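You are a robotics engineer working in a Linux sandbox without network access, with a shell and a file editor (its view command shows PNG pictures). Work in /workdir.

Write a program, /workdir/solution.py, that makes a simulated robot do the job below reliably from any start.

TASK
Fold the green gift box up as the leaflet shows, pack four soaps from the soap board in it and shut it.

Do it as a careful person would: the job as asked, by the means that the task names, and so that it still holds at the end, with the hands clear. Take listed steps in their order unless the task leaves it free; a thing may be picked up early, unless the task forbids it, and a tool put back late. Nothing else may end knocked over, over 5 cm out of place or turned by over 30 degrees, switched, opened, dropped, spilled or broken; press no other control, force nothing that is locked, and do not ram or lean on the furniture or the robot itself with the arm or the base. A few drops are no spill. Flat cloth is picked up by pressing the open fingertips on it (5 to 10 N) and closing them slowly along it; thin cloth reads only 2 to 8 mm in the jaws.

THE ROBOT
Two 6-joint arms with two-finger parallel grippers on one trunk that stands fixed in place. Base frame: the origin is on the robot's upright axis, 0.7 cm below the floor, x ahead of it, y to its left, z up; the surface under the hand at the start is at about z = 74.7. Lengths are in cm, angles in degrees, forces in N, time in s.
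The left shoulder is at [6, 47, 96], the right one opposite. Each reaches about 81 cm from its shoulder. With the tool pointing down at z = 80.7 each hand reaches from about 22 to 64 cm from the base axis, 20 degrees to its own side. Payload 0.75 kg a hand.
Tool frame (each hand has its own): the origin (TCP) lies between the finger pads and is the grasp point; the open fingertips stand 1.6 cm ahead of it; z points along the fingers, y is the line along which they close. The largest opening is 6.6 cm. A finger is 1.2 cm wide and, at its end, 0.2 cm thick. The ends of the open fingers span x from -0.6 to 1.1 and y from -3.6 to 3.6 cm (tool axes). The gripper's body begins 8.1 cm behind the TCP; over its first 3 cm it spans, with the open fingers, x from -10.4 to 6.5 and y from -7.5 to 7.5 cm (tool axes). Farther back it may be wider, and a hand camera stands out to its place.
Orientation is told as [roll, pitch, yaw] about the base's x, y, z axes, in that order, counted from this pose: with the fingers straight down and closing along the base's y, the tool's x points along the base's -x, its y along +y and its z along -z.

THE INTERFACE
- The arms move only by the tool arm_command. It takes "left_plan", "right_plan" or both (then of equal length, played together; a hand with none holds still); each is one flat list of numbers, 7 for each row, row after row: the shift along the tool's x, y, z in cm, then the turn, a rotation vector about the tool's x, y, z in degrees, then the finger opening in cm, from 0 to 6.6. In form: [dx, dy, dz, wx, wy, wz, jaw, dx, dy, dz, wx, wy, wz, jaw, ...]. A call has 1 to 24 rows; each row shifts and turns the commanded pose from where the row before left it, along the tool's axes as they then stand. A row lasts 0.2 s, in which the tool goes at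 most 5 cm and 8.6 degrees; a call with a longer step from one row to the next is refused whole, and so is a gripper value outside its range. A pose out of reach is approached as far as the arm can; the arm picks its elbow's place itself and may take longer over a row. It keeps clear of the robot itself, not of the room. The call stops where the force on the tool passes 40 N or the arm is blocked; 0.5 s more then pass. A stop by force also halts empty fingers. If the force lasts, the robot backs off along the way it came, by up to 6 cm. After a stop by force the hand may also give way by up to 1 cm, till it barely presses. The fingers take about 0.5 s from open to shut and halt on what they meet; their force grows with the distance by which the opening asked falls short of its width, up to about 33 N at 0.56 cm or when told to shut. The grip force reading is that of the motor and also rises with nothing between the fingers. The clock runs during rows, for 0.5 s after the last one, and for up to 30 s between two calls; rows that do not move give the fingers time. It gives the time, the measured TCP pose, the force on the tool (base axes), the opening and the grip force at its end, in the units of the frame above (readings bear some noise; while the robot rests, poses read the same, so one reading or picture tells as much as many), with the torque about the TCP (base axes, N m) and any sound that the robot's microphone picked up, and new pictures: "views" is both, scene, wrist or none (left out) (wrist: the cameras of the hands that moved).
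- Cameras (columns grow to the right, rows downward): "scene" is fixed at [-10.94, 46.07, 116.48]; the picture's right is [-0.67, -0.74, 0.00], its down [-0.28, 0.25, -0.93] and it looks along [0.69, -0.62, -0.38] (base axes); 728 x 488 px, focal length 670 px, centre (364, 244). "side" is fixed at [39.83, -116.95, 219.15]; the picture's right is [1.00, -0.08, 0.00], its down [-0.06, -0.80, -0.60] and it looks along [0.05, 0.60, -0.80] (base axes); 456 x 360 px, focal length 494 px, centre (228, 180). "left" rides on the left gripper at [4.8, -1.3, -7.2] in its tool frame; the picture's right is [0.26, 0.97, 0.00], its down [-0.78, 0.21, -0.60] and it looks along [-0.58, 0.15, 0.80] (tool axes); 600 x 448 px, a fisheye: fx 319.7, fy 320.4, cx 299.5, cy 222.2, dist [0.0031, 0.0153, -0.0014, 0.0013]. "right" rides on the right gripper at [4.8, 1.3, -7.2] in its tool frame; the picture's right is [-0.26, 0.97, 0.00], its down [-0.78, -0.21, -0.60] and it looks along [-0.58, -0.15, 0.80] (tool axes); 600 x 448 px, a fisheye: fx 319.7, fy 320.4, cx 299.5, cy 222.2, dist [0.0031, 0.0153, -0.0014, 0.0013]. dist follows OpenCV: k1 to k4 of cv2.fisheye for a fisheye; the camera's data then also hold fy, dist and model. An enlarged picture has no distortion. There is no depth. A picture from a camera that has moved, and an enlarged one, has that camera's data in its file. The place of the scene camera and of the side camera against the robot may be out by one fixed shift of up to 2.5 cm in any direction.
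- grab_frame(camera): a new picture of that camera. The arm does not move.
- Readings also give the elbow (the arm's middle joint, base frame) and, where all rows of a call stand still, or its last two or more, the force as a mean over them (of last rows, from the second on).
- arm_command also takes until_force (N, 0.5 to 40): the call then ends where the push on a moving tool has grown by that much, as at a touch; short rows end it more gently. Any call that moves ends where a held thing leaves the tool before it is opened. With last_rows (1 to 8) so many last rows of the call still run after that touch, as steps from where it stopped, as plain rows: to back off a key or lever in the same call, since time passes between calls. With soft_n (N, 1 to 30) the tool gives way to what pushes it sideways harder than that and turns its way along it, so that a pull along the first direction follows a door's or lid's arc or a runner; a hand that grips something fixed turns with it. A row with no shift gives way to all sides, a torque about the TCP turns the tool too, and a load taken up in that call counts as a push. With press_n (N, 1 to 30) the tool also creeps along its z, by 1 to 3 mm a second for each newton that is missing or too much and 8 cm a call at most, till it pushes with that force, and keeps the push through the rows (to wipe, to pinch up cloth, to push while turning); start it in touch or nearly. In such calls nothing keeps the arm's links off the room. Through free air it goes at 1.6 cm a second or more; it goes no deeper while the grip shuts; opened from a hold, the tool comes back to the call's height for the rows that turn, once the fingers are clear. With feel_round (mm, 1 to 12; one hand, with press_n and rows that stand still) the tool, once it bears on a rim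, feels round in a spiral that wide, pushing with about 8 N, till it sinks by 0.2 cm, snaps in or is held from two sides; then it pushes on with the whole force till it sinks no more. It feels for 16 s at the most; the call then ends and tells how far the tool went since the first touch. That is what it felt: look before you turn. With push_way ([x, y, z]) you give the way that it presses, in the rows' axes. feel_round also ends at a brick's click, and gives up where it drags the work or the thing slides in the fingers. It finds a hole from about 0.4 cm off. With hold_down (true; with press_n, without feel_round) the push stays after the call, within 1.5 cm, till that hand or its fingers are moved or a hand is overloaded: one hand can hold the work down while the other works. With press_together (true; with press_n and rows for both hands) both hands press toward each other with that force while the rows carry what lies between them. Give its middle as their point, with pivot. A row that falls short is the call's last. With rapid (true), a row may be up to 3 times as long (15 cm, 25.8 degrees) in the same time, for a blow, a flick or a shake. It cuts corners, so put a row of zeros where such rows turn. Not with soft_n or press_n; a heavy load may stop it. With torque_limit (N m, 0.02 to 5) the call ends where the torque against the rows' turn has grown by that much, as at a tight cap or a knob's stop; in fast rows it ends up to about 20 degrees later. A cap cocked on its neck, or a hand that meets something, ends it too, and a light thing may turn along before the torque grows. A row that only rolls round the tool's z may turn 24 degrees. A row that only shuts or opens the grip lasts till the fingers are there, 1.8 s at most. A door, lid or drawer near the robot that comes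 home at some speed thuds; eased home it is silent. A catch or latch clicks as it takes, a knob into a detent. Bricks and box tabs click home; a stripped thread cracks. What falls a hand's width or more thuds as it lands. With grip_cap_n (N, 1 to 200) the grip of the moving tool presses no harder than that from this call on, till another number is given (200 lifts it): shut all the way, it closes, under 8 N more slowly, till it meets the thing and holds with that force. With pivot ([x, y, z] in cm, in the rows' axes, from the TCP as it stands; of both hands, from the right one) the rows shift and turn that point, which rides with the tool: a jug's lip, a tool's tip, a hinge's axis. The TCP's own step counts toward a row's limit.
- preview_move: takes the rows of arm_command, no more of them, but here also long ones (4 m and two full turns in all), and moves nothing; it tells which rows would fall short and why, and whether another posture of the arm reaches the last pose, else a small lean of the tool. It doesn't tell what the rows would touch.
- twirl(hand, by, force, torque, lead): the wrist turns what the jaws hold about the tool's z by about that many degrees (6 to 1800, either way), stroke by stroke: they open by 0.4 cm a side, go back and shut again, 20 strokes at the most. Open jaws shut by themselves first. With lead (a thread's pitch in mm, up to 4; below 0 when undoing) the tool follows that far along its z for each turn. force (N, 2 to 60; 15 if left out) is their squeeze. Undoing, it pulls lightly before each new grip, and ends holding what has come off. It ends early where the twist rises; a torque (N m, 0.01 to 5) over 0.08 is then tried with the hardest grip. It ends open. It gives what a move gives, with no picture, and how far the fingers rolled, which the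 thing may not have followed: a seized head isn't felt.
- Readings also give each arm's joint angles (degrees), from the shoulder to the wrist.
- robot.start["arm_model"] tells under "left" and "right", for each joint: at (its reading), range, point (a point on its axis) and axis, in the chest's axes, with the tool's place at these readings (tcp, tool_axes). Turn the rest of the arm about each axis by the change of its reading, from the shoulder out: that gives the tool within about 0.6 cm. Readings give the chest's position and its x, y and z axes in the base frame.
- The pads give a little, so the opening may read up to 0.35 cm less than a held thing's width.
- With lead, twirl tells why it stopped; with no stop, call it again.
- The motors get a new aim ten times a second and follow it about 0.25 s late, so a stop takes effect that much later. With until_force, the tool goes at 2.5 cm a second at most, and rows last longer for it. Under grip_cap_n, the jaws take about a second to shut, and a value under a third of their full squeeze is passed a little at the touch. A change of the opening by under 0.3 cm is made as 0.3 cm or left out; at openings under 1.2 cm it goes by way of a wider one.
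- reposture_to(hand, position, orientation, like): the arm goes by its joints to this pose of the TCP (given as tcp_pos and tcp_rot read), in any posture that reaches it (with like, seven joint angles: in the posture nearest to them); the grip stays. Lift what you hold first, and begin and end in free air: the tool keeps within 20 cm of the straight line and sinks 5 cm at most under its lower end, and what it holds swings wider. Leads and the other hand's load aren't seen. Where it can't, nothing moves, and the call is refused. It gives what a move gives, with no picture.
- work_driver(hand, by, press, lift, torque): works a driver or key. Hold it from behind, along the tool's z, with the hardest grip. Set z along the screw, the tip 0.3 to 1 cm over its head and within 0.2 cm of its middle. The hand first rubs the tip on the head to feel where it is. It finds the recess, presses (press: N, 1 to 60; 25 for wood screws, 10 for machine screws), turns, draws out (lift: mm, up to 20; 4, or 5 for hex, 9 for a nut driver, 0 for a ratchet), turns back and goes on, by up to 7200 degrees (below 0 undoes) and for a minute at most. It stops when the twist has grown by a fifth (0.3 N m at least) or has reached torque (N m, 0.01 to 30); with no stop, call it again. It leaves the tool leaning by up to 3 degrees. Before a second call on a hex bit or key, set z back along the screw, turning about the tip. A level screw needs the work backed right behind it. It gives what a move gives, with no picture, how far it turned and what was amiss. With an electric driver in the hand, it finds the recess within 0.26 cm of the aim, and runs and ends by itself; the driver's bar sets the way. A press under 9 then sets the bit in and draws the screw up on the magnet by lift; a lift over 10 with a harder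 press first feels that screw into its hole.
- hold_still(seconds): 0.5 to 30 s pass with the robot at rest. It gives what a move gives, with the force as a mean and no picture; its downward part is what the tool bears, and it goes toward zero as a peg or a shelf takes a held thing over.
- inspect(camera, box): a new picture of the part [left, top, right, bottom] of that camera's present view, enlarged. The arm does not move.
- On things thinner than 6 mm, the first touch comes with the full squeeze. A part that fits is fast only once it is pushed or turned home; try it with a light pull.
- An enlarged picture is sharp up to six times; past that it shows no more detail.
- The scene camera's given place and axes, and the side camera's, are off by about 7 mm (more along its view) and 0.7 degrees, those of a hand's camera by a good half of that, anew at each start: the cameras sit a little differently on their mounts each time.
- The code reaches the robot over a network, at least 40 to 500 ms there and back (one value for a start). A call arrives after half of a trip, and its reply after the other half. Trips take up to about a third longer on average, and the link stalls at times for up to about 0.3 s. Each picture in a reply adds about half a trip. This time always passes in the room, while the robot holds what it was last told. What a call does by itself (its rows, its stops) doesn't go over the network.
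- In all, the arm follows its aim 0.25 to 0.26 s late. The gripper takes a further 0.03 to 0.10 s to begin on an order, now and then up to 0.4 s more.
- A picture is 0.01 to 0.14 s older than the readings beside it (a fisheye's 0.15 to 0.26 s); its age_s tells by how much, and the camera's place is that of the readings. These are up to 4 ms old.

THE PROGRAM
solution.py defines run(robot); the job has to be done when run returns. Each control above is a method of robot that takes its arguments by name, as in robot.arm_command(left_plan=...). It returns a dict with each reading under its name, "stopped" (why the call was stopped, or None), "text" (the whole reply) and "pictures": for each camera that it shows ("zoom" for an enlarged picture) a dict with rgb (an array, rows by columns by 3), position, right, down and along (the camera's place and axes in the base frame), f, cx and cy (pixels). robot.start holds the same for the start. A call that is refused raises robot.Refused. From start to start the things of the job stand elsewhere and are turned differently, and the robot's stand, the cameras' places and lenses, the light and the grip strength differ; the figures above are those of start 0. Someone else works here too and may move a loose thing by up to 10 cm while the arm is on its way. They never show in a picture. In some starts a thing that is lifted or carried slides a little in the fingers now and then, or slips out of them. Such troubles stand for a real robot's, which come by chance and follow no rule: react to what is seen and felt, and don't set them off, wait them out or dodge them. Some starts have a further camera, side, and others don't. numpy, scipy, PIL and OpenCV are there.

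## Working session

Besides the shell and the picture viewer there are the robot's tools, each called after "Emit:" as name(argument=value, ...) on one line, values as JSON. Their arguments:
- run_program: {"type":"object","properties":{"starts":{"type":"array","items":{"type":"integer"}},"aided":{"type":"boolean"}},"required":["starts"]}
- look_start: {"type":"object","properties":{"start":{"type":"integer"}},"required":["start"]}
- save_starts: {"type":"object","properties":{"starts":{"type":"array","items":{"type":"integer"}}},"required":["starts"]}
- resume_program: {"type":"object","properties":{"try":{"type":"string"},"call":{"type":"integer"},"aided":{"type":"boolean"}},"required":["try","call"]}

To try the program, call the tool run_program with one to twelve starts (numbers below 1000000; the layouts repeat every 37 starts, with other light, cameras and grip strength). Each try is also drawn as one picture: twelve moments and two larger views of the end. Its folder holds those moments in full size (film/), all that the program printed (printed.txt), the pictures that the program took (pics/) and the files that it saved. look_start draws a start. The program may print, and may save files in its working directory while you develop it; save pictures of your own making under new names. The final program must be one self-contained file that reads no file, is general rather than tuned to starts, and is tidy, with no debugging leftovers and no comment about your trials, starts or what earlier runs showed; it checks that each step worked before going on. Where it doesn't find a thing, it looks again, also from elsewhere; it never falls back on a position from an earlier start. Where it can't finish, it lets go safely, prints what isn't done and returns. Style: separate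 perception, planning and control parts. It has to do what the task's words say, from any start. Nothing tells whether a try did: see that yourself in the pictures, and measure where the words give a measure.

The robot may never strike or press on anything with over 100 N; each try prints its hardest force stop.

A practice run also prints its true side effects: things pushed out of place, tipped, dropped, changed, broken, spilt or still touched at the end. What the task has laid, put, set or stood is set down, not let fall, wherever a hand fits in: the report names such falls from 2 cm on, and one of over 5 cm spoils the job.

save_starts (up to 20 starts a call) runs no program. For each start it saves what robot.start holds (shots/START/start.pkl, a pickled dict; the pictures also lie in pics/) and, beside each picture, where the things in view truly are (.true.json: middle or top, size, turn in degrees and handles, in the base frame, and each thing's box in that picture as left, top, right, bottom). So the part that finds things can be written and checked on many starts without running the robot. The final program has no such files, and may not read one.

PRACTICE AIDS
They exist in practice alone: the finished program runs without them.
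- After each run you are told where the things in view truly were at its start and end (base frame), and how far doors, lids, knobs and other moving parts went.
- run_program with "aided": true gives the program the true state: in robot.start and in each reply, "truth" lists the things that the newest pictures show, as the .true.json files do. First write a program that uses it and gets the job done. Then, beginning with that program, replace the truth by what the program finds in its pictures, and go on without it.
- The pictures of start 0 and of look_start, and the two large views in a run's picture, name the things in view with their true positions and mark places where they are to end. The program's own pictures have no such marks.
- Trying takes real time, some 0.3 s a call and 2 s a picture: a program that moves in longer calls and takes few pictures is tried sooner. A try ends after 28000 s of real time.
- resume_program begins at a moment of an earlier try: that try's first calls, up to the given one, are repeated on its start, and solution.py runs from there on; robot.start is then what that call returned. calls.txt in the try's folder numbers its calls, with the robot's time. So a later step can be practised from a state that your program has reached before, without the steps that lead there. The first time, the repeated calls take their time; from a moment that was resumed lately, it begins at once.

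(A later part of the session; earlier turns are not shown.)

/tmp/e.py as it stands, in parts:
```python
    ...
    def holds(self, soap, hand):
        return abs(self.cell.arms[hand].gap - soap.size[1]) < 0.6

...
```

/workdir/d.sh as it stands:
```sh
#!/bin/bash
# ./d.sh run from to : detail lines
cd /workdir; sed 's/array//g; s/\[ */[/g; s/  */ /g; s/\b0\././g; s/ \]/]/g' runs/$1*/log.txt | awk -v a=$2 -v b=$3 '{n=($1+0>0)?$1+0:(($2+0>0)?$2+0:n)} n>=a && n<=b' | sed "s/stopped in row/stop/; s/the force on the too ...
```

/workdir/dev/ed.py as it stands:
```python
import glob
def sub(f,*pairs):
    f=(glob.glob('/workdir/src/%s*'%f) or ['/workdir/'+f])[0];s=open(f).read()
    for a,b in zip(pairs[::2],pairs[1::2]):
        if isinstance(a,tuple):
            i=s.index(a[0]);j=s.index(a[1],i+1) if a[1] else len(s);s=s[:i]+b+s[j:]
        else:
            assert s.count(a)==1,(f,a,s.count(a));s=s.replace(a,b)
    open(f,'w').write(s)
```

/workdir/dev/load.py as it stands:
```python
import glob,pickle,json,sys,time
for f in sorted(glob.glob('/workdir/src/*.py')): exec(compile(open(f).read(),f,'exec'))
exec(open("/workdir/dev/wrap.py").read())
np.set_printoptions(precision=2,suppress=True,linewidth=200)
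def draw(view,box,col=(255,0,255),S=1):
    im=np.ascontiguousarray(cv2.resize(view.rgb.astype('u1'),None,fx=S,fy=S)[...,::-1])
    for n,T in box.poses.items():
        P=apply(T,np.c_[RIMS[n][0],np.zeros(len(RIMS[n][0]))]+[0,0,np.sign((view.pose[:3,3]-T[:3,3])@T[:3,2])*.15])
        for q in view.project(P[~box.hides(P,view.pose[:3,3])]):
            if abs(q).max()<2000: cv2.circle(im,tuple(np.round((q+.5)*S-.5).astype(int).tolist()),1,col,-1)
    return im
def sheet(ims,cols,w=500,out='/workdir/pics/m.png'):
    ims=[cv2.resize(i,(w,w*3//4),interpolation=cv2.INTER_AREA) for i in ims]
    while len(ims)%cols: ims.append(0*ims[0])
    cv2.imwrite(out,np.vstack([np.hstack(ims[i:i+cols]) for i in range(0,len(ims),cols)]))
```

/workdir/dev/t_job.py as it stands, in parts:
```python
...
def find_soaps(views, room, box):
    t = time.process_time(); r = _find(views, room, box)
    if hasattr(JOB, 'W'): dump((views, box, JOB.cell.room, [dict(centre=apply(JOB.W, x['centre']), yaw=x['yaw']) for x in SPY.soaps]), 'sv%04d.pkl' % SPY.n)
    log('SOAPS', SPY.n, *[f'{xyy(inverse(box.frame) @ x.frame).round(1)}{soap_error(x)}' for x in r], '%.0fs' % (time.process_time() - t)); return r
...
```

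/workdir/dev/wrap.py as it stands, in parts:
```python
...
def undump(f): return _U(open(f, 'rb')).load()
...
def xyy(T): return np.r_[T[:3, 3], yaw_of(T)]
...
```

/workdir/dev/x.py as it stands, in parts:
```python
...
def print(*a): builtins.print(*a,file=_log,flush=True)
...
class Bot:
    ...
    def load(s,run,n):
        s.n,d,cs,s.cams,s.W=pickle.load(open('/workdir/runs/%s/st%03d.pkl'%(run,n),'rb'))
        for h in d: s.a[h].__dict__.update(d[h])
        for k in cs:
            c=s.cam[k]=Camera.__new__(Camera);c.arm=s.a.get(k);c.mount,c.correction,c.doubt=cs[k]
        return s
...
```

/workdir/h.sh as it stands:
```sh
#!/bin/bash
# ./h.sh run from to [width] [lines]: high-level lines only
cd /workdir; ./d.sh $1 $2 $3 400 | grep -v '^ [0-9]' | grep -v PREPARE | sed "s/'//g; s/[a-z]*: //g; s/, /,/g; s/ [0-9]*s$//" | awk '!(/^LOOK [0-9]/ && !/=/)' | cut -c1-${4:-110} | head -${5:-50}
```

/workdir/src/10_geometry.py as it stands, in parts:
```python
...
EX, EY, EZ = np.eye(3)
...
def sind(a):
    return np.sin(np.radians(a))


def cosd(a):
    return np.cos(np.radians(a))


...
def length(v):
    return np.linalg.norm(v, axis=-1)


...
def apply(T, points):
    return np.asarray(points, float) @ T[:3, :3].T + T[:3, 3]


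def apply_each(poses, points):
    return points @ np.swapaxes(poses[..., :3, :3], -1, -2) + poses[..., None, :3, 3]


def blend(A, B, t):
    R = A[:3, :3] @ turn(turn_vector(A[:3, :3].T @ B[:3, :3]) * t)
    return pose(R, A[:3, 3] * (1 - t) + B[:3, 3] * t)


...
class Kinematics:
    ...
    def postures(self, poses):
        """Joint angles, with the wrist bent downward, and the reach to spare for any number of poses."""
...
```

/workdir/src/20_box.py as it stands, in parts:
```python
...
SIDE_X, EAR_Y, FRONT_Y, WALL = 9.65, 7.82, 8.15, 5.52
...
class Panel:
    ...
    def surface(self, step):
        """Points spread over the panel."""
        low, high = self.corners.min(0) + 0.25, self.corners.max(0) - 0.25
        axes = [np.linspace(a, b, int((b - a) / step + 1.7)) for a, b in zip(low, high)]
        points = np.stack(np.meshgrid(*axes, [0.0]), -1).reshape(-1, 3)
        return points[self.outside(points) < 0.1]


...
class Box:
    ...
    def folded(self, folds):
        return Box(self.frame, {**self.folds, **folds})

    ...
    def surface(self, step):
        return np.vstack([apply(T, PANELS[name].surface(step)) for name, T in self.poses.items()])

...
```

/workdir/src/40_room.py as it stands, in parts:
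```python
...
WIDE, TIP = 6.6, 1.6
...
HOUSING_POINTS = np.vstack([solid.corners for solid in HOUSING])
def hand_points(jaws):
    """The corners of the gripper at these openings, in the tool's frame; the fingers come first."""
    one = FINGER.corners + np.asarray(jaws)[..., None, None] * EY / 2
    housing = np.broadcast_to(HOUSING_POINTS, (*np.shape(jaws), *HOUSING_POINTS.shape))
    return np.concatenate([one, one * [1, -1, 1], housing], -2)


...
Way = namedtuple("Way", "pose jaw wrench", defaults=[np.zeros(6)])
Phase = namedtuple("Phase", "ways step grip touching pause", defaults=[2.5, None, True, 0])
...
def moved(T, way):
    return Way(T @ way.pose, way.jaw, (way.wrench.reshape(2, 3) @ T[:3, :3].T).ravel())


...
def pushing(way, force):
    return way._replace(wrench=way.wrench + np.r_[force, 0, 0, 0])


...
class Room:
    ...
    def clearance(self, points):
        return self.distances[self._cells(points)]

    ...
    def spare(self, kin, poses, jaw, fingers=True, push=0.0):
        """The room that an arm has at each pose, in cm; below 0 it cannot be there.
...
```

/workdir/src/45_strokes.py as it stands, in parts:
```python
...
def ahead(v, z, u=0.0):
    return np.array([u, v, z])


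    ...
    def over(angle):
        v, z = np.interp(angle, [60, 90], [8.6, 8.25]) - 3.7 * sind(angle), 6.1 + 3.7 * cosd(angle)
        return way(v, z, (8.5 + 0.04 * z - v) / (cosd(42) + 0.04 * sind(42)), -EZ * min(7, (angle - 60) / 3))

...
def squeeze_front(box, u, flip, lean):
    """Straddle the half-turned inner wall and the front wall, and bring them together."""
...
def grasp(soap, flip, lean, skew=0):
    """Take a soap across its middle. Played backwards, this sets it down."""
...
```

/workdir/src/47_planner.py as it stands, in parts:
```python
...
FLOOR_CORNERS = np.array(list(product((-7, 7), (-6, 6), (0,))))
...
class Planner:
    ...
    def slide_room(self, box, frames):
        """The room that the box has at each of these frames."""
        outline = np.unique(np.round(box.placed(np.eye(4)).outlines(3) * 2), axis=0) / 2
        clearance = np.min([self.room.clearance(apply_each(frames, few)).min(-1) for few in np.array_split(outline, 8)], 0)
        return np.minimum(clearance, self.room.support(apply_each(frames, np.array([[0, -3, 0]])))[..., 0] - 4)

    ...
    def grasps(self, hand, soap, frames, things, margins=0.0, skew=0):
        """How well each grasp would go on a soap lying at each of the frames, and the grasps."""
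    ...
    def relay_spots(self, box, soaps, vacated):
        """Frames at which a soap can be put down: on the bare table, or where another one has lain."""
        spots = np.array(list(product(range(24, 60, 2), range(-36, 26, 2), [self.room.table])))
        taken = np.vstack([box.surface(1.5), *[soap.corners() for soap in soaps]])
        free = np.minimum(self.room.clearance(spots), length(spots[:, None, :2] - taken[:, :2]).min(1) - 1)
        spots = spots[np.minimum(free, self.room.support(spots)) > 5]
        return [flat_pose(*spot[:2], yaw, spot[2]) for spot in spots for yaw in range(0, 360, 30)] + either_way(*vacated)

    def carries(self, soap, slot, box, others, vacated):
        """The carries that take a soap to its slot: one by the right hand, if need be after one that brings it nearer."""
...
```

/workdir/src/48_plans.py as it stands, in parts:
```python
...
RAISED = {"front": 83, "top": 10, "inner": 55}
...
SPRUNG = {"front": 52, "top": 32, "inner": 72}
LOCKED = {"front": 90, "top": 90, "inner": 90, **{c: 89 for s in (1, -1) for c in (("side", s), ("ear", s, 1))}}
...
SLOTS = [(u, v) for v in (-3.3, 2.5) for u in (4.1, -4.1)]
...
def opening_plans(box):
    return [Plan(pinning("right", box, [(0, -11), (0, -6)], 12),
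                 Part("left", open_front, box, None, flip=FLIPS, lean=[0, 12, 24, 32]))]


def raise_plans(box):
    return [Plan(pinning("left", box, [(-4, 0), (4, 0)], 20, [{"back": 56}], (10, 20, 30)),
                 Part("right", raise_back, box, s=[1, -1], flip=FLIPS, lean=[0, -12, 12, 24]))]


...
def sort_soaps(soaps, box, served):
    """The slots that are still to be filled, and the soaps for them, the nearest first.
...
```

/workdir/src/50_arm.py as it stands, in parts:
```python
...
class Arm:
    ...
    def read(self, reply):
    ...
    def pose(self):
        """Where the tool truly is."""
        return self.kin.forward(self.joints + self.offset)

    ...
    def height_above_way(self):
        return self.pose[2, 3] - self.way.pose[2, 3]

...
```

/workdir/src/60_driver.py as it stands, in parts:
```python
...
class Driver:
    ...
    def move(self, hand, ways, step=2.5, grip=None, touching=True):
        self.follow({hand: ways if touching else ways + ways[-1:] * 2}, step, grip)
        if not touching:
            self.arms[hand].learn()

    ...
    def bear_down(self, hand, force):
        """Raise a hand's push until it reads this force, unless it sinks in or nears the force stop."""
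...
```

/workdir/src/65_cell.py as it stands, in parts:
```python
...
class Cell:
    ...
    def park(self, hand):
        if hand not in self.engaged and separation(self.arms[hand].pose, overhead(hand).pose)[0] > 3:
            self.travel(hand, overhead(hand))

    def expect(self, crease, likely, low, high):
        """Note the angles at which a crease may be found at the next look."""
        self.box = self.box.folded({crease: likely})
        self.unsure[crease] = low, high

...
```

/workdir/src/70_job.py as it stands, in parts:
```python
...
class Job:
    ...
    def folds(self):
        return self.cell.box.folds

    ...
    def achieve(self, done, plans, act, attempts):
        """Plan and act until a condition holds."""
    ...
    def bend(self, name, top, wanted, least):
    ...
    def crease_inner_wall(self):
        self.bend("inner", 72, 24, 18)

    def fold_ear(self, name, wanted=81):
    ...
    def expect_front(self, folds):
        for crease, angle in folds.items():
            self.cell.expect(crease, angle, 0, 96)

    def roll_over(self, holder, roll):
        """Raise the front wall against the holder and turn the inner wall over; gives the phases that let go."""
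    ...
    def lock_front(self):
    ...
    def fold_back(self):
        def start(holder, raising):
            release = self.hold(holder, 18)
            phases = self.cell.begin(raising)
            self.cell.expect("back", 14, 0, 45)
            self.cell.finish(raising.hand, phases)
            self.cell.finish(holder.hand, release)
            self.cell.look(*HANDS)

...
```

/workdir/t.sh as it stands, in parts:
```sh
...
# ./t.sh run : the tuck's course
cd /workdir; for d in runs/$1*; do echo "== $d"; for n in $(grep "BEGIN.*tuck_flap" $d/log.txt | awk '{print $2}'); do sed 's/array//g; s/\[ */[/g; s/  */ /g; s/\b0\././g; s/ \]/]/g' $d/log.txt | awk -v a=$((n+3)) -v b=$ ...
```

View /workdir/pics/m.png

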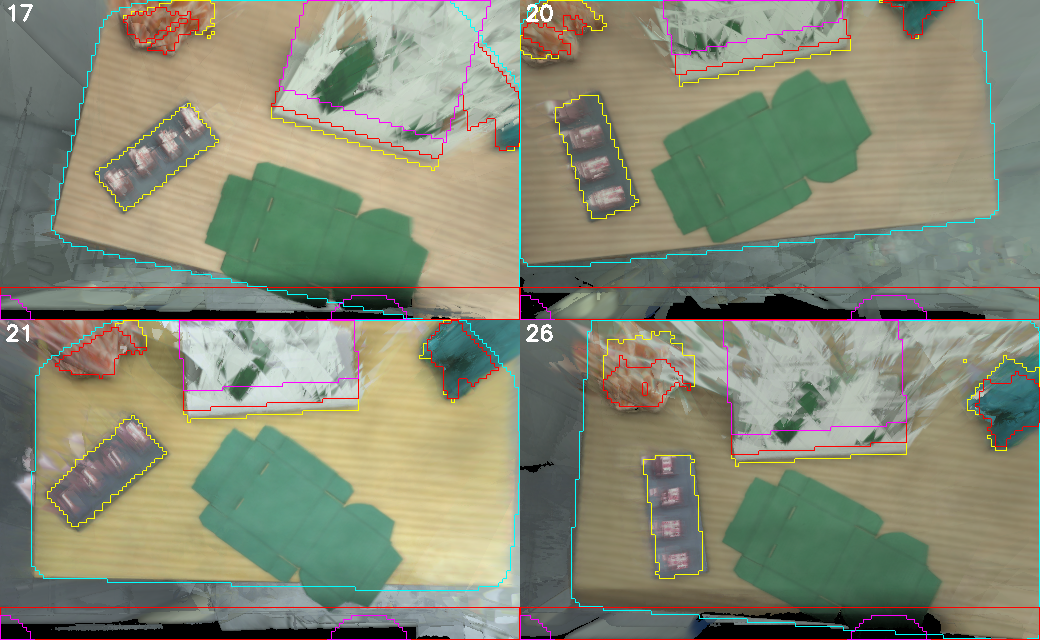

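```bash
cd /workdir && ./d.sh 081_start20 455 540 150 | grep -v "^BEGIN" | awk 'NR<24 || /=/' | cut -c1-140 | head -60; echo; ./d.sh 081_start26 492 510 150 | grep -v "^BEGIN"
```

```text
LOOK 455 [42.9 -13.1 12.7] [.1 -. .1] fr=82(82) 1s
 456 l at [6.1 7.3 1.9] e [-.4 .6 -1.1] F [0 -1 5] gap 5.02 /5.0 1.1 in=126 to=11 fr=90 e-+=90 e++=90 B=[42.7 -13. 12.8]
 457 r at [3.7 -4.2 10.6] e [-.2 -.1 -.6] F [0 0 -4] gap .0 /.0 26.0 to=10
 458 r at [-.6 1.6 14.8] e [. -. -.5] F [8 6 -1] gap 2.4 /2.5 .0 
 459 r at [-6.6 7.3 15.] e [-.1 -. -.4] F [7 5 -1] gap 5.31 /5.3 .2 
 460 r at [-6.6 7.6 12.1] e [-.1 .2 .4] F [1 1 3] gap 5.31 /5.3 .0 
LOOK 463 [42.8 -12.9 12.8] [. . -.1] 0s
 464 r at [-6.4 7.4 6.3] e [.1 . .1] F [-1 1 3] gap 5.31 /5.3 .0 
 465 r at [-7.3 6.4 3.] e [-.7 -.5 -.8] F [1 1 3] gap 3.62 /3.6 .3 B=[42.8 -13. 13.6]
 466 l at [6.4 10.5 9.1] e [-.1 .2 -1.1] F [5 -7 -4] gap 5.61 /5.6 .0 in=127 to=8 fr=89 B=[42.8 -13. 13.8]
 467 l at [6. 9.7 11.4] e [. .2 -1.1] F [5 -8 -4] gap 2.02 /.0 .0 
LOOK 470 [42.9 -13. 13.6] [. . -.2] 0s
 471 l at [5.9 6.7 7.1] e [-.1 .4 -.3] F [-4 6 4] gap .06 /.0 .0 B=[42.8 -13. 13.5]
 472 l at [5.8 6.7 5.9] e [-.2 .3 -.] F [5 -3 19] gap .0 /.0 .0 in=126 fr=90
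 473 r at [-6.9 7.6 1.6] e [-.5 -.4 .3] F [-6 -7 15] gap 1.28 /1.1 12.5 s-=88 s+=87 in=123 to=50 ba=-1 B=[42.9 -12.9 14.5] tilt=1
 473 l at [5.8 6.4 5.6] e [-.1 .7 -.3] F [-3 5 20] gap .0 /.0 .1 
474 !! ['stop 3 (right hand): the held thing left the tool
 475 r at [-6.7 7.8 1.2] e [-.2 -.2 -.1] F [0 0 7] gap 1.25 /1.1 6.1 s+=88 in=121 to=53 ba=0 B=[42.7 -12.8 14.1] tilt=0
 475 l at [5.8 6.3 5.6] e [. . .] F [-1 0 2] gap .01 /.0 .1 
 476 r at [-6.7 7.9 1.2] e [-.3 -.1 -.1] F [-2 -1 7] gap .81 /.0 32.0 in=122 to=57 ba=-1 B=[42.7 -12.9 14.1] tilt=1
 478 r at [-6.7 7.9 1.2] e [-.3 -.1 -.1] F [-1 1 6] gap .84 /.0 14.2 in=121 to=59 tilt=0
 480 r at [-6.8 7.9 1.2] e [-.3 -.1 -.1] F [-2 -1 8] gap .88 /.0 7.8 in=120 ba=0
 482 r at [-6.7 7.9 1.2] e [-.3 -.1 -.1] F [0 2 7] gap .91 /.0 4.5 to=60
 484 r at [-6.8 7.7 .9] e [-.3 -.3 -.4] F [0 -1 3] gap 1.48 /1.5 .7 in=119 to=53 e+-=84 B=[42.5 -12.8 14.4]
 485 r at [-6.8 7.8 .9] e [-.3 -.2 -.4] F [0 1 6] gap .82 /.0 28.8 in=122 to=58 ba=-1 B=[42.5 -13. 14.4] tilt=1
 487 r at [-6.8 7.8 .9] e [-.3 -.2 -.4] F [0 1 3] gap .85 /.0 14.4 in=120 to=59 B=[42.5 -13. 14.3]
 489 r at [-6.8 7.8 .9] e [-.4 -.2 -.4] F [-1 0 3] gap .87 /.0 7.5 tilt=0
 491 r at [-6.8 7.7 .9] e [-.4 -.2 -.4] F [-1 0 3] gap .91 /.0 4.5 to=60 ba=0
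 493 r at [-6.8 7.7 .8] e [-.3 -.2 -.5] F [-1 -1 4] gap 1.51 /1.5 3.6 to=52 B=[42.4 -12.8 13.8]
 494 r at [-6.8 7.8 .8] e [-.4 -.2 -.5] F [-2 -1 3] gap .81 /.0 33.0 in=122 to=58 ba=-1 B=[42.4 -13.1 14.1] tilt=1
 496 r at [-6.8 7.8 .8] e [-.4 -.2 -.5] F [2 1 2] gap .85 /.0 14.5 in=121 to=59
 498 r at [-6.8 7.8 .8] e [-.4 -.2 -.5] F [2 2 2] gap .88 /.0 7.5 in=120
 500 r at [-6.8 7.7 .8] e [-.4 -.2 -.5] F [2 2 3] gap .91 /.0 4.4 to=60 tilt=0
 502 r at [-6.9 7.7 .8] e [-.4 -.3 -.5] F [2 2 4] gap 1.36 /1.5 4.5 in=121 to=52 ba=0 B=[42.3 -12.9 14.1]
 503 r at [-6.9 7.8 .7] e [-.4 -.2 -.6] F [1 3 4] gap .81 /.0 31.9 in=122 to=58 ba=-1 B=[42.3 -13.1 14.] tilt=1
 505 r at [-6.9 7.7 .7] e [-.4 -.3 -.6] F [-3 -2 3] gap .85 /.0 13.6 in=120 to=59 B=[42.4 -13.1 14.5]
 507 r at [-6.9 7.7 .7] e [-.4 -.3 -.6] F [0 2 5] gap .88 /.0 7.7 to=60
 509 r at [-6.9 7.7 .7] e [-.4 -.3 -.6] F [0 1 5] gap .91 /.0 3.9 tilt=0
 511 r at [-6.9 7.6 .7] e [-.4 -.3 -.6] F [2 2 5] gap 1.45 /1.5 3.7 in=121 to=52 ba=0 B=[42.3 -12.9 14.1]
 512 r at [-6.9 7.7 .7] e [-.4 -.3 -.6] F [0 2 3] gap .81 /.0 32.2 in=122 to=58 ba=-1 B=[42.3 -13.1 14.1] tilt=1
 514 r at [-6.9 7.7 .7] e [-.4 -.3 -.6] F [1 0 3] gap .85 /.0 14.8 in=120 to=59
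 516 r at [-6.9 7.6 .7] e [-.5 -.3 -.6] F [-3 -3 2] gap .88 /.0 7.4 to=60 B=[42.3 -13.2 14.3]
 518 r at [-6.9 7.6 .7] e [-.4 -.3 -.6] F [1 1 3] gap .91 /.0 3.6 B=[42.3 -13.2 14.5]
 520 r at [-6.9 7.6 .7] e [-.4 -.3 -.6] F [0 0 4] gap 1.4 /1.5 4.3 in=121 to=53 ba=0 B=[42.2 -13. 13.8] tilt=0
 521 r at [-6.9 7.7 .6] e [-.4 -.3 -.6] F [-1 0 4] gap .81 /.0 32.8 in=122 to=58 ba=-1 B=[42.3 -13.2 14.] tilt=1
 523 r at [-6.9 7.7 .7] e [-.4 -.3 -.6] F [0 2 2] gap .85 /.0 14.2 in=120 to=59 B=[42.3 -13.2 13.8]
 525 r at [-6.9 7.7 .7] e [-.5 -.3 -.6] F [1 0 3] gap .88 /.0 7.6 to=60
 527 r at [-6.9 7.7 .6] e [-.4 -.3 -.6] F [1 1 4] gap .91 /.0 3.9 ba=0 tilt=0
 529 r at [-6.9 7.6 .6] e [-.4 -.4 -.7] F [-2 -3 2] gap 1.4 /1.5 3.0 in=121 to=52 B=[42.2 -13.1 14.]
 530 l at [6.2 11. 11.8] e [.2 -.1 -.6] F [5 -7 -3] gap .06 /.0 .0 to=53 B=[42.2 -13.1 13.8]
 531 r at [-6.5 7.7 9.5] e [-. -.3 -.8] F [0 0 -4] gap 5.0 /5.0 1.6 in=83 to=34 fr=66 ba=2 e-+=87 e++=87 B=[42.2 -11.5 12.] tilt=15
LOOK 535 [42.9 -13. 13.6] [.6 -1.5 1.6] fr=52(66) to=32(34) in=72(83) 21s
 537 r at [-9.3 -19.3 25.1] e [-.3 .1 -.] F [7 2 2] gap 6.0 /6.0 .0 tilt=0

 492 r at [-4. -4. 1.9] e [. . .1] F [2 0 3] gap .0 /.0 19.0 
 493 r at [-4.2 -4. .1] e [-.2 -. -.1] F [6 2 15] gap .0 /.0 19.5 
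 494 r at [-4.2 -4. .1] e [-.2 -. -.1] F [6 3 14] gap .0 /.0 19.3 
 495 r at [-4.3 -4.1 .1] e [-.3 -. -.1] F [8 4 21] gap .0 /.0 19.4 
 496 l at [-6.5 21.4 8.] e [. .1 -.] F [-3 8 2] gap .0 /.0 20.1 B=[37. -24.4 5.8]
LOOK 499 [37.1 -24.5 5.7] [-. -. -.] 0s
 500 l at [-6.5 20.4 1.1] e [-. .2 .1] F [-2 6 3] gap .0 /.0 20.5 
 501 l at [-6.4 6.8 7.7] e [.1 -.5 1.4] F [-3 12 8] gap 4.56 /4.6 .0 s-=86 in=49 to=8 fr=80 e-+=88 e++=88 B=[37.2 -25.3 4.7]
 501 r at [-4.4 -4.7 .1] e [-.4 -.7 -.1] F [4 -13 36] gap .0 /.0 19.3 
LOOK 505 [37.3 -25.4 4.3] [.1 . -.3] fr=76(80) 1s
506 !! ['stop 9 (right hand):  at 43 N 
 506 l at [-6.7 6.8 6.4] e [. . .] F [2 -5 1] gap 4.95 /5.0 1.2 in=56 to=9 fr=87 e-+=89 e++=89 B=[37.1 -25.4 4.7]
RECOVER 506 <run_path>.Upset: the arm was stopped
 507 l at [-6.6 6.7 8.4] e [.1 -.1 .2] F [4 -10 -4] gap 6.6 /6.6 .0 in=32 to=1 fr=45 e-+=83 e++=86 B=[38.2 -32.3 13.6]
 508 l at [-6.8 11.6 15.5] e [-.1 . .2] F [4 -11 -2] gap 6.6 /6.6 .1 
 509 r at [-4.3 -4. .7] e [-. -.4 -.3] F [3 1 -5] gap 1.5 /1.5 .0 B=[38.2 -32.4 13.8]
 510 r at [-4.3 -4.6 9.7] e [. -.4 -.2] F [1 1 -4] gap 1.5 /1.5 .1 
```

```bash
cd /workdir && for d in runs/077* runs/081*; do awk '/BEGIN.*roll_front/{f=1;k=0} f&&/^LOOK/{k++} f&&k==1&&/ at /{a[++n]=$0} f&&k==2{print FILENAME, a[n-1], a[n]; f=0}' $d/log.txt | sed 's/runs.//; s/.log.txt//; s/\[ */[/g; s/  */ /g; s/gap [^ ]* [^ ]* [^ ]*//g; s/B=\[[^]]*\]//; s/ [es][-+]*=[0-9]*//g; s/at \[[^]]*\]//g; s/ [0-9]* \([lr]\) / \1/g; s/\b0\././g'; done; grep -h -A2 '!!.*passed its' runs/081_start{11,23,26}/log.txt runs/077_start2/log.txt | sed 's/\[ */[/g; s/  */ /g' | cut -c1-130 | grep -v RECOVER
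```

```text
077_start10 l e [.1 -.2 .3] F [-4 11 4]  in=47 to=8 fr=90  r e [-.3 -.1 -. ] F [0 -4 20]  
077_start13 l e [-.1 -.1 .4] F [-4 9 4]  in=48 to=8 fr=88  r e [.1 -.1 -.1] F [4 -6 20]  
077_start16 l e [-.3 -.4 .4] F [-5 7 4]  in=49 to=8 fr=90  r e [-.1 -.4 . ] F [2 -6 22]  
077_start18 l e [-.2 -.2 .4] F [-4 10 4]  in=64 to=10 fr=77  r e [-.3 -.8 -.2] F [6 -11 30]  
077_start2 l e [-.2 -.6 .3] F [-8 6 4]  in=50 to=8 fr=90  r e [. -.5 -.1] F [2 -8 29]  
077_start3 l e [-.3 -.2 .1] F [-8 7 2]  in=49 to=9 fr=91  r e [-.1 -.2 -. ] F [2 -5 26]  
077_start8 l e [-. -.2 .5] F [-5 10 5]  in=62 to=12 fr=74  r e [-.2 -.9 -.1] F [-1 -10 21]  
077_start9 l e [-.2 -.3 .6] F [-4 8 5]  in=50 to=10 fr=87  r e [-.3 -.8 -. ] F [4 -12 28]  
081_start11 r e [.1 -.1 -.3] F [-2 -11 -2]   r e [-.1 .1 .2] F [6 -1 4]  B=[37.6 -26.6 8.1]
081_start11 l e [-.1 -.2 .5] F [-2 10 6]  in=58 to=11 fr=79  r e [-. -.4 -. ] F [1 -10 26]  
081_start14 l e [-.3 -.4 .5] F [-6 7 5]  in=47 to=9 fr=88  r e [.1 -.4 .1] F [5 -8 33]  
081_start17 l e [.1 -.2 .4] F [-4 10 5]  in=52 to=9 fr=87 r e [-.1 . -. ] F [8 -3 24]  
081_start19 l e [-.1 -.2 .5] F [-4 10 5]  in=50 to=8 fr=87  r e [-.1 -.2 -.1] F [9 -4 20]  
081_start20 l e [-.2 -.1 .3] F [-5 9 6]  in=55 to=9 fr=82  r e [-.3 -.8 -.2] F [3 -9 28]  
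081_start21 l e [-.1 -.4 .2] F [-7 4 4]  in=50 to=8 fr=89  r e [-.1 -.6 .1] F [-1 -8 29]  
081_start22 l e [-. -.1 .5] F [-3 9 5]  in=53 to=9 fr=84  r e [-.1 -.2 -.1] F [3 -5 20]  
081_start23 l e [-.1 -.4 .6] F [-5 9 5]  in=43 to=8 fr=88  r e [.1 -.6 .1] F [1 -11 25]  
081_start24 l e [-.2 -.4 1.2] F [-6 12 9]  in=55 to=10 fr=73  r e [-.1 -1. -. ] F [4 -12 24]  
081_start26 l e [.1 -.5 1.4] F [-3 12 8]  in=49 to=8 fr=80  r e [-.4 -.7 -.1] F [4 -13 36]  
441 !! ['stopped in row 5 (left hand): the force on the tool passed its limit at 40 N (the readings are from after the stop); the 
 441 l at [-6.4 17.9 0.8] e [0. 0. 0.] F [3 -9 -5] gap 0.0 /4.6 0.1 in=34 to=4 fr=2 B=[37.7 -26.3 8.1]
 441 r at [-4. -4.9 0.2] e [0. 0. 0.] F [-1 0 5] gap 0.0 /0.0 25.6 
--
288 !! ['stopped in row 7 (right hand): the force on the tool passed its limit at 40 N (the readings are from after the stop); the
 288 r at [-5.9 0.3 1.7] e [0. 0. 0.] F [0 -1 10] gap 1.35 /0.8 5.2 s-=144 e--=-18 e-+=-18 B=[41. -23.2 5.5]
--
190 !! ['stopped in row 2 (right hand): the force on the tool passed its limit at 40 N (the readings are from after the stop); the
 190 r at [-11.8 3. 2.4] e [0. 0. 0.] F [1 1 8] gap 6.03 /6.2 0.1 s-=17 B=[38.6 -37.6 -26. ]
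--
258 !! ['stopped in row 7 (right hand): the force on the tool passed its limit at 40 N (the readings are from after the stop); the
 258 r at [-6. 0.2 1.5] e [0. 0. 0.] F [-1 0 10] gap 1.23 /0.8 6.8 s-=146 e--=-22 e-+=-22 e++=-5 B=[42.5 -36.8 -12.8]
--
506 !! ['stopped in row 9 (right hand): the force on the tool passed its limit at 43 N (the readings are from after the stop); the
 506 l at [-6.7 6.8 6.4] e [0. 0. 0.] F [2 -5 1] gap 4.95 /5.0 1.2 in=56 to=9 fr=87 e-+=89 e++=89 B=[37.1 -25.4 4.7]
--
189 !! ['stopped in row 5 (right hand): the force on the tool passed its limit at 40 N (the readings are from after the stop); the
 189 r at [-12.3 -0.2 1. ] e [0. 0. 0.] F [2 2 7] gap 5.17 /4.8 6.6 s-=21 B=[45.1 -25.2 -16.8]
```

```bash
cd /workdir && ./h.sh 081_start17 75 1250 170 300 | grep "^SLIDE\|^STEP\|^SOAPS\|^CARRY\|REC" | sed 's/ 74\.[0-9]//g; s/real.*//' | cut -c1-150
```

```text
SOAPS 75 [9.9 35.8 .7 56.5] [16.7 32.3 .7 54.3] [4. 40.7 .7 53.8] [-2.7 44.1 .7 58.1]
SLIDE [27.4 -27.1 -18.8] [42.4 -29.1 -18.8]
SLIDE [46.9 -30.4 -22.1] [36.4 -22.4 -7.1]
SLIDE [36.4 -21.8 -6.9] [37.9 -17.8 3.1]
SLIDE [37.8 -18.8 3.6] [34.8 -22.8 3.6]
SLIDE [36.5 -18.9 4.3] [36.5 -22.9 4.3]
SLIDE [38.2 -20.2 2.6] [35.2 -14.2 2.6]
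SLIDE [34.3 -14. -5.4] [43.3 -18. -5.4]
SLIDE [45. -17.6 -4.4] [34.5 -5.6 -4.4]
SOAPS 945 [10. 22.5 .6 29.6][.1 -.3 -.1] [18.1 9.8 .6 29.7][.1 -.3 -.1] [5.3 28.5 .6 35.3][.3 -.3 -.1] [13.4 15.7 .6 34.1][.1 -.3 -.1]
SLIDE [34.6 -4.8 -3.] [36.1 -16.8 -3.]
CARRY 957 right [53. 4. 75. 27.] [40. -20. 74. -3.] {1,-48,0}
CARRY 974 left [49. 10. 75. 31.] [30. . 74. 60.] {-1,0,0}
CARRY 990 right [30. . 74. 60.] [32. -20. 74. -3.] {1,0,0}
RECOVER 996 <run_path>.Uthe soap is not held as it should be
SOAPS 1059 [3.6 -3.4 .2 -.7][-.1 -. .] [.9 18.8 -.2 61.][.1 -. -.] [8.3 34.2 .6 28.9][.2 . -.1] [3.5 40.1 .6 33.9][.3 -.1 -.]
CARRY 1059 right [38. 2. 74. 58.] [32. -19. 74. 177.] {1,-12,0}
CARRY 1073 left [46. 17. 75. 26.] [30. . 74. 90.] {-1,0,0}
CARRY 1090 right [30. . 74. 90.] [40. -14. 74. -3.] {1,0,0}
CARRY 1106 left [41. 24. 75. 31.] [30. . 74. 90.] {-1,0,0}
CARRY 1122 right [30. . 74. 90.] [32. -14. 74. -3.] {-1,0,0}
SOAPS 1179 [4.6 2.4 -. -.7][-.1 .1 -.2] [-3.5 2.3 -.2 -.6][-.1 . -.3] [3.4 -3.3 .1 179.5][-.2 .1 -.] [-4.3 -3.3 .1 179.5][-.1 .1 -.]
```

View /workdir/runs/081_start17/film.png

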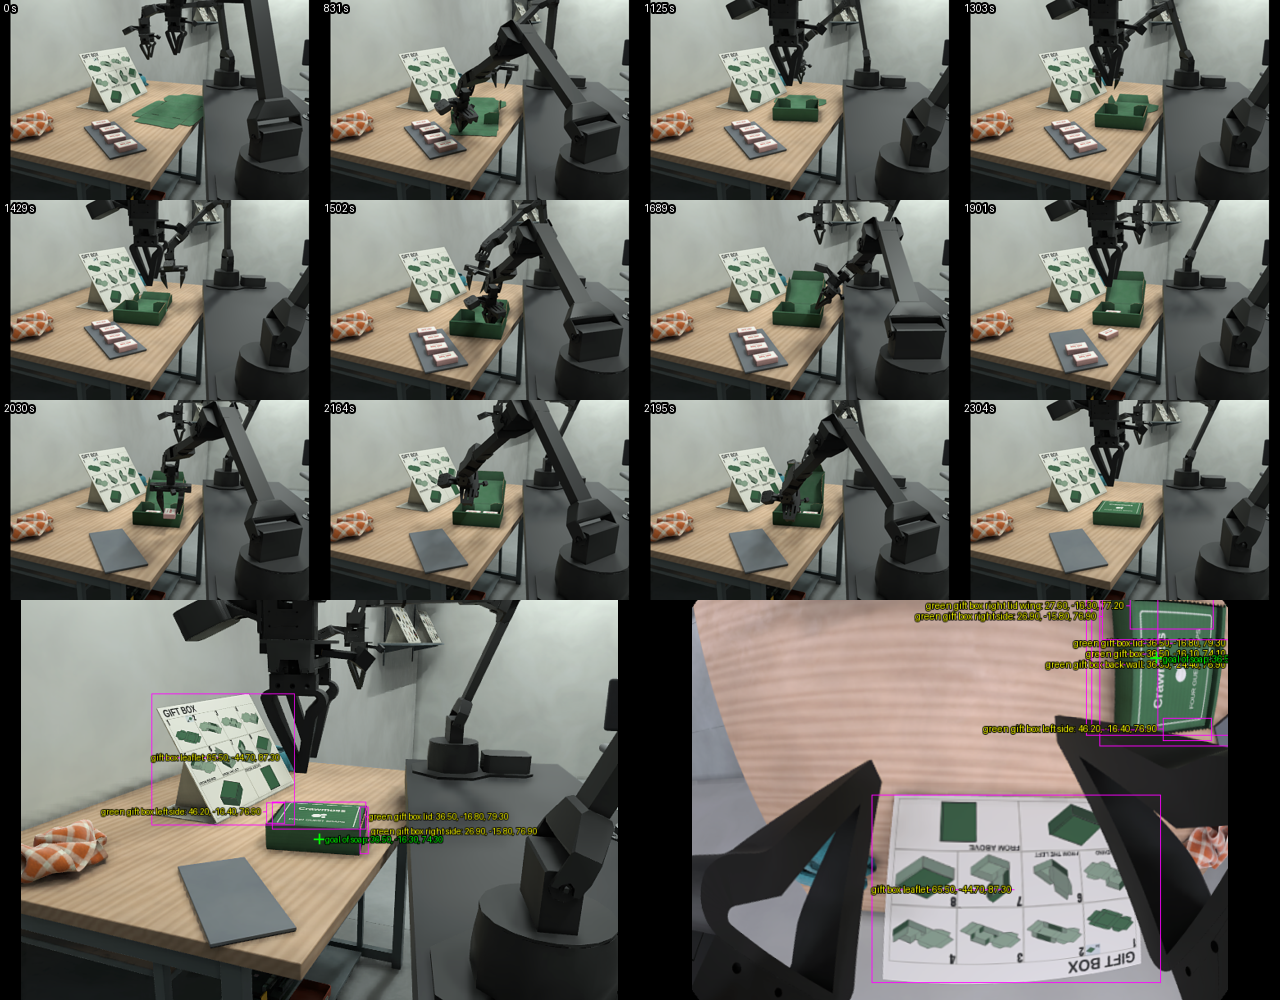

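```bash
cd /workdir && python3 - <<'P'
import sys; sys.path.insert(0,'dev')
from ed import sub
sub('47','''    def station(self, plans, box):''','''    def leeway(self, box, frames):
        """The room to ask of these frames at most: a box that touches something has to come away from it at once."""
        travel = length(apply_each(frames, FLOOR_CORNERS) - apply(box.frame, FLOOR_CORNERS)).max(-1)
        return self.slide_room(box, box.frame[None])[0] + 0.5 * np.maximum(0, travel - 2.6)

    def station(self, plans, box):''',
'np.where(room >= min(0.4, room[here]),','np.where(room >= np.minimum(0.4, self.leeway(box, frames)),',
'''        least, drags = self.slide_room(box, np.array(path)).min(), list(drags)
''','''        least, drags = np.clip(self.slide_room(box, np.array(path[1:])).min(), 0.4, 1), list(drags)
''',
'''            frames = np.array([blend(path[0], end, t) for t in np.linspace(0, 1, 9)])
            if end is not path[1] and self.slide_room(box, frames).min() < min(least, 1):''',
'''            frames = np.array([blend(path[0], end, t) for t in np.linspace(0, 1, 13)])
            if end is not path[1] and (self.slide_room(box, frames) < np.minimum(least, self.leeway(box, frames))).any():''')
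sub('60','''        holds = {hand: [arm.way] * 2 for hand, arm in self.arms.items() if hand not in rows and arm.wrench.any()}
''','''        holds = {hand: [arm.way] * 2 for hand, arm in self.arms.items() if arm.wrench.any()}
''',
'''        if reply["stopped"] and holds:
''','''        holds = {hand: ways for hand, ways in holds.items() if hand not in rows or played == count}
        if reply["stopped"] and holds:
''',
('    def bear_down(self','    def accompany'),'''    def bear_down(self, hand, force):
        """Adjust a hand's push until it reads about this force, unless it sinks in or nears the force stop."""
        arm = self.arms[hand]
        for _ in range(4):
            way, missing = arm.way, min(force - arm.force[2], (36 - length(arm.force)) / 2)
            if -3 < missing < 1.5 or not 0 < -way.wrench[2] < 55 or arm.height_above_way() < -1.3:
                break
            more = min(missing + 2 * np.sign(missing), (36 - length(arm.force)) / 2)
            self.move(hand, [pushing(way, -EZ * more)] * 2)

''')
sub('45',('    edge = FRONT_Y + WALL + 6.3','    end = Way(*over(112)'),'''    def arc(elevation, jaw):
        radius, along = np.interp(elevation, [17, 45, 108], [9.0, 7.7, 8.2]), ahead(-sind(elevation), cosd(elevation))
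        return way(FRONT_Y + radius * cosd(elevation), radius * sind(elevation), jaw, 4 * along,
                   42 - ease * max(0, 1 - elevation / 50))

    edge = FRONT_Y + WALL + 6.3 * cosd(min(40, box.folds["inner"])) + 1
    approach = [way(edge + 1, 8, lean=42 - ease), way(edge, 1, lean=42 - ease)]
    rising = [arc(*step) for step in zip(np.linspace(8, 108, 12), np.clip(np.arange(12) - 4, 0, 4.6))]
    if box.folds["top"] + box.folds["inner"] > 70:
        v, z = FRONT_Y - 3.4 + 5.2 * cosd(box.folds["front"]), 3.1 + 5.0 * sind(box.folds["front"])
        approach, rising = [way(v + 7, z + 6, 4.6), way(v + 4.5, z, 4.6)], [way(v, z, 4.6), rising[-1]]
''',
'''    return [Phase([way(edge + 1, 8, lean=42 - ease), way(edge, 1, lean=42 - ease)], touching=False),''','''    return [Phase(approach, touching=False),''',
'''then turn the inner wall over with the upper finger."""''','''then turn the inner wall over with the upper finger.

    A wall that has been rolled before and has sprung back is raised by the lower finger instead.
    """''',
('def open_front(','def squeeze_front('),'',
'way(180, 0)._replace(jaw=5)','way(180, 0)._replace(jaw=WIDE)')
sub('48',('def opening_plans(','def raise_plans('),'')
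sub('70',('    def lock_front(self):','    def fold_back(self):'),'''    def lock_front(self):
        for s in (1, -1):
            self.fold_ear(("ear", s, 1), 74)
        self.achieve(lambda: sum(self.folds[crease] for crease in SPRUNG) > 245, front_plans, self.latch, 7)
        self.cell.box, self.cell.fast = self.cell.box.folded(LOCKED), tuple(LOCKED)

''',
'''    def crease_inner_wall(self):
        self.bend("inner", 72, 24, 18)

''','',
'self.crease_inner_wall),','self.bend, "inner", 72, 24, 18),',
('    def expect_front(self','    def roll_over('),'',
'''                self.expect_front(SPRUNG)
''','''                for crease, angle in SPRUNG.items():
                    cell.expect(crease, angle, 0, 96)
''',
'''        cell.box = cell.box.folded(RAISED)
''','''        driver.bear_down(holder.hand, 21)
        cell.box = cell.box.folded({crease: max(angle, self.folds[crease]) for crease, angle in RAISED.items()})
''')
sub('65','''            with suppress(Upset):
                self.park(hand)

    def recover''','''            with suppress(Upset):
                self.park(hand)

    def recover''')
P
cat > dev/soap9.py <<'E'
exec(open('/workdir/dev/load.py').read())
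d=glob.glob('runs/'+sys.argv[1])[0];c=undump(d+'/cell.pkl')[0];V,box,room,T=undump(sorted(glob.glob(d+'/sv*.pkl'))[-1])
P=Planner(room,{h:a.kin for h,a in c.arms.items()});S=find_soaps(V,room,box);slots,loose=sort_soaps(S,box,set(SLOTS));s=loose[0];print(xyy(s.frame),slots)
things=box.surface(1.2)
for skew in (0,[-20,20],[-28,28]):
    v,ch=P.grasps('left',s,[s.frame],things,0,skew);k=v[0].argsort()[::-1][:3];print(skew,[(v[0][i].round(2),*ch[i].values()) for i in k])
    w=[moved(s.frame,x) for ph in grasp(s,**ch[k[0]]) for x in ph.ways];q,r=P.kins['left'].postures(np.array([x.pose for x in w]));print(r,q[2].round())
print(len(P.relay_spots(box,[],[]))/12,[(x.hand,xyy(x.place).round(),x.choice) for x in P.carries(s,slots[0],box,[],[])])
E
timeout 200 python3 dev/soap9.py 081_start21; ./d.sh 081_start17 986 997 150
```

```text
[59.44  9.71 75.58 42.8 ] [(4.1, -3.3)]
0 [(np.float64(-1.98), 1, -48, 0), (np.float64(-1.99), -1, -48, 0), (np.float64(-2.49), -1, -36, 0)]
[-3.44 -3.16 -3.29 -3.29 -3.18] [-49.  83.  11.  48.  88. -94.]
[-20, 20] [(np.float64(-0.16), 1, -48, -20), (np.float64(-0.16), -1, -48, -20), (np.float64(-0.41), -1, -36, -20)]
[3.6  2.29 2.14 2.14 2.27] [-48.  68.  42.  52.  63. -93.]
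[-28, 28] [(np.float64(0.18), 1, -48, -28), (np.float64(0.17), -1, -48, -28), (np.float64(0.09), -1, -36, -28)]
[6.27 4.32 4.16 4.16 4.29] [-47.  62.  54.  56.  53. -94.]
168.0 []
LOOK 986 [36. -16.4 -2.8] [-.1 -.1 -.2] 0s
 987 l at [-6.9 16.3 6.9] e [-.1 .2 -1.] F [5 -9 -2] gap 4.35 /.0 10.2 
 988 l at [-6.8 16.1 .6] e [-. -. .1] F [2 -3 2] gap 4.35 /.0 10.2 
 989 l at [-6.8 16.1 .4] e [-. -. -.] F [-2 3 1] gap 5.24 /5.2 .0 
 990 l at [-7. 16.2 7.3] e [-.2 .1 -.6] F [0 1 -5] gap 5.24 /5.2 .1 
CARRY 990 right [30. . 74. 60.] [32. -20. 74. -3.] {'flip': 1, 'lean': 0, 'skew': 0}
 991 l at [-9.3 62.1 30.4] e [-. .1 .3] F [6 0 2] gap 6.56 /6.6 .1 
 992 r at [-6.9 16. 8.7] e [-.1 -.2 -.3] F [-4 -9 2] gap 6.16 /6.0 .1 
SOAP 993 right [.2 .1 . .] [. . -.]
 994 r at [-6.9 16.3 2.8] e [-.2 -.1 -.2] F [1 3 2] gap 6.16 /6.0 .0 
 995 r at [-7. 16.2 .2] e [-.2 -.1 -.3] F [0 -2 3] gap 6.16 /6.0 .0 
 996 r at [-7. 16.1 -.1] e [-.2 -.2 -.5] F [-2 -5 1] gap .0 /.0 12.4 
RECOVER 996 <run_path>.Upset: the soap is not held as it should be
 997 r at [-7.1 15.9 -.1] e [-.2 -.2 -.5] F [2 2 -3] gap 1.49 /1.5 .1 
```

```bash
cd /workdir && sed -n '/^class Kinematics/,$p' src/10_geometry.py; sed -n '1,58p' src/40_room.py; python3 -c "
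import pickle;s=pickle.load(open('shots/0/start.pkl','rb'));print([[j['range'] for j in s['arm_model'][h]['joints']] for h in ('left','right')])"
```

```text
class Kinematics:
    """One six-joint arm. Joint angles are counted as for the right arm."""

    JOINTS = [0, 1, 3, 4, 5, 6]

    def __init__(self, start, hand):
        model = start["arm_model"][hand]
        points = np.array(model["point"])
        self.sign = np.array([1, 1, 1, 1, 1, 1] if hand == "right" else [-1, 1, 1, -1, 1, -1])
        self.limits = np.sort(np.array(model["range"])[self.JOINTS] * self.sign[:, None])
        self.shoulder = points[1] + np.round(start["chest position"], 1)
        upper = points[3] - points[1]
        self.upper = length(upper)
        self.fore = length(points[5] - points[3])
        self.hand = length(points[5] - model["tcp"])
        heading = model["at"][0] * self.sign[0]
        self.crook = atand(upper @ turn(EZ * heading)[:, 0], upper[2]) - model["at"][1]

    def links(self, q):
        """Tool pose, elbow, wrist and the six joint axes."""
        waist = turn(EZ * q[0])
        lean = q[1] + self.crook
        elbow = self.shoulder + waist @ [sind(lean), 0, cosd(lean)] * self.upper
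        fore = waist @ turn(EY * (q[1] + q[2]))
        wrist = elbow + fore[:, 2] * self.fore
        rolled = fore @ turn(EZ * q[3])
        tool = rolled @ turn(EY * q[4]) @ turn(EZ * q[5])
        axes = np.array([EZ, waist[:, 1], waist[:, 1], fore[:, 2], rolled[:, 1], tool[:, 2]])
        return pose(tool, wrist + tool[:, 2] * self.hand), elbow, wrist, axes

    def forward(self, q):
        return self.links(q)[0]

    def skeleton(self, q):
        """Points along the upper arm and the forearm, down to the gripper's body."""
        T, elbow, wrist, _ = self.links(q)
        joints = [self.shoulder - 15 * EZ, self.shoulder, elbow, wrist, apply(T, -15 * EZ)]
        return np.linspace(joints[:-1], joints[1:], 12).reshape(-1, 3)

    def jacobian(self, q):
        """Shift of the TCP and turn of the tool for one degree of each joint."""
        T, elbow, wrist, axes = self.links(q)
        centres = np.array([self.shoulder, self.shoulder, elbow, wrist, wrist, wrist])
        return np.c_[np.radians(np.cross(axes, T[:3, 3] - centres)), axes].T

    def postures(self, poses):
        """Joint angles, with the wrist bent downward, and the reach to spare for any number of poses."""
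        d = poses[..., :3, 3] - poses[..., :3, 2] * self.hand - self.shoulder
        cosine = (length(d) ** 2 - self.upper ** 2 - self.fore ** 2) / (2 * self.upper * self.fore)
        bend = np.degrees(np.arccos(np.clip(cosine, -1, 1)))
        lean = atand(length(d[..., :2]), d[..., 2]) - atand(self.fore * sind(bend), self.upper + self.fore * cosd(bend))
        heading = atand(d[..., 1], d[..., 0])
        x, y, z = np.moveaxis(poses[..., :3, :3], (-2, -1), (0, 1))
        x, y = x * cosd(heading) + y * sind(heading), y * cosd(heading) - x * sind(heading)
        x, z = x * cosd(lean + bend) - z * sind(lean + bend), x * sind(lean + bend) + z * cosd(lean + bend)
        wrist = atand(y[2], x[2]), atand(np.hypot(x[2], y[2]), z[2]), atand(z[1], -z[0])
        q = np.stack([heading, lean - self.crook, bend + self.crook, *wrist], -1)
        return q, self.upper + self.fore - length(d)

    def solve(self, T):
        return self.postures(T)[0]


class Solid:
    """A convex body, given by its corners."""

    def __init__(self, corners):
        self.corners = np.array(list(corners), float)
        self.planes = np.unique(np.round(ConvexHull(self.corners).equations, 3), axis=0)

    def distance(self, points):
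        return (np.tensordot(self.planes[:, :3], points, (1, -1)).T + self.planes[:, 3]).T.max(0)


# ======================================================================================
# Planning: room for the hands
# ======================================================================================

WIDE, TIP = 6.6, 1.6
TRUNK_X, TRUNK_Z = 18.3, 84.3
FINGER = Solid([*product((-0.4, 0.85), (0, 0.2), (TIP,)), *product((-1.4, 1.4), (1.8,), (-1.5,)),
                *product((-2.8, 2.8), (0.7, 2.7), (-4.8,)), *product((-2, 2), (0.7, 2.7), (-7.4,))])
HOUSING = [Solid([*product((-1.7, 1.7), (-7.6, 7.6), (-7.3,)), *product((-3, 3), (-7.6, 7.6), (-9.7,))]),
           Solid(product((3.8, 6.5), (-2.6, 2.6), (-6.9, -9.7))),
           Solid(product((-4, 2.5), (-3.8, 3.8), (-9.7, -22))),
           Solid((x, y, z) for y in (-2.1, 2.1) for x, z in ((-10.4, -9.5), (-11.6, -11.8), (-7.3, -13.7), (-4, -11)))]
PLATFORM = np.array(list(product((15, 12, 9, 6), range(-66, 67, 2), (80,))), float)
HOUSING_POINTS = np.vstack([solid.corners for solid in HOUSING])


def hand_points(jaws):
    """The corners of the gripper at these openings, in the tool's frame; the fingers come first."""
    one = FINGER.corners + np.asarray(jaws)[..., None, None] * EY / 2
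    housing = np.broadcast_to(HOUSING_POINTS, (*np.shape(jaws), *HOUSING_POINTS.shape))
    return np.concatenate([one, one * [1, -1, 1], housing], -2)


def hand_distance(T, jaw, points, fingers=True):
    """How near the gripper comes to any of the points."""
    local = apply(inverse(T), points)
    local = local[length(local - [0, 0, -9]) < 19]
    near = [solid.distance(local).min(initial=5) for solid in HOUSING]
    if fingers:
        local[:, 1] = np.abs(local[:, 1]) - jaw / 2
        near.append(FINGER.distance(local).min(initial=5))
    return min(near)


def finger_corners(jaw):
    return [(FINGER.corners + EY * jaw / 2) * [1, s, 1] for s in (-1, 1)]


def hand_skin(way):
    """Points all over the gripper at a waypoint."""
    pieces = [solid.corners for solid in HOUSING] + finger_corners(way.jaw)
    points = np.vstack([(c[:, None] * share + c * (1 - share)).reshape(-1, 3) for c in pieces for share in (0.25, 0.5)])
    return apply(way.pose, np.unique(np.round(points), axis=0))


def thickened(points, radius):
    return (points[:, None] + radius * np.vstack([np.eye(3), -np.eye(3)])).reshape(-1, 3)


Way = namedtuple("Way", "pose jaw wrench", defaults=[np.zeros(6)])
Phase = namedtuple("Phase", "ways step grip touching pause", defaults=[2.5, None, True, 0])


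def touch(R, point, finger=0, jaw=0.0, force=(0, 0, 0), squeeze=0.0):
    """The waypoint that puts a fingertip (0: the middle between the two) on a point."""
    lever = R @ [0.25, finger * jaw / 2, TIP]
    return Way(pose(R, point - lever), max(0.0, jaw - squeeze), np.r_[force, np.cross(lever, force)])
Traceback (most recent call last):
  File "<string>", line 2, in <module>
    import pickle;s=pickle.load(open('shots/0/start.pkl','rb'));print([[j['range'] for j in s['arm_model'][h]['joints']] for h in ('left','right')])
                                                                                            ~~~~~~~~~~~~~~~~~^^^^^^^^^^
KeyError: 'joints'
```

```bash
cd /workdir && cat >> dev/soap9.py <<'E'
print(P.kins['left'].limits.T)
for x in [moved(s.frame,x) for ph in grasp(s,1,-48,-20) for x in ph.ways]:
    p=apply(x.pose,hand_points(x.jaw));h=p[-len(HOUSING_POINTS):];cl=room.clearance(h);print(room.spare(P.kins['left'],x.pose[None],x.jaw,False),cl.min(),h[cl.argmin()],h[:,2].min()-room.table)
E
timeout 200 python3 dev/soap9.py 081_start21 | tail -7
```

```text
[[-175. -104.    2. -175. -105. -175.]
 [ 175.   70.  178.  175.  126.  175.]]
[1.66] 10.177078252031311 [44.64  6.31 84.19] 9.433625528258204
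[-0.34] 4.19041575982343 [48.75  8.03 80.17] 5.418841890104773
[-1.08] 3.2416573867739413 [50.42  8.73 79.68] 2.9188418901047726
[-1.08] 3.2416573867739413 [50.42  8.73 79.68] 2.9188418901047726
[0.87] 8.274964387392123 [48.75  8.03 85.17] 10.418841890104773
```

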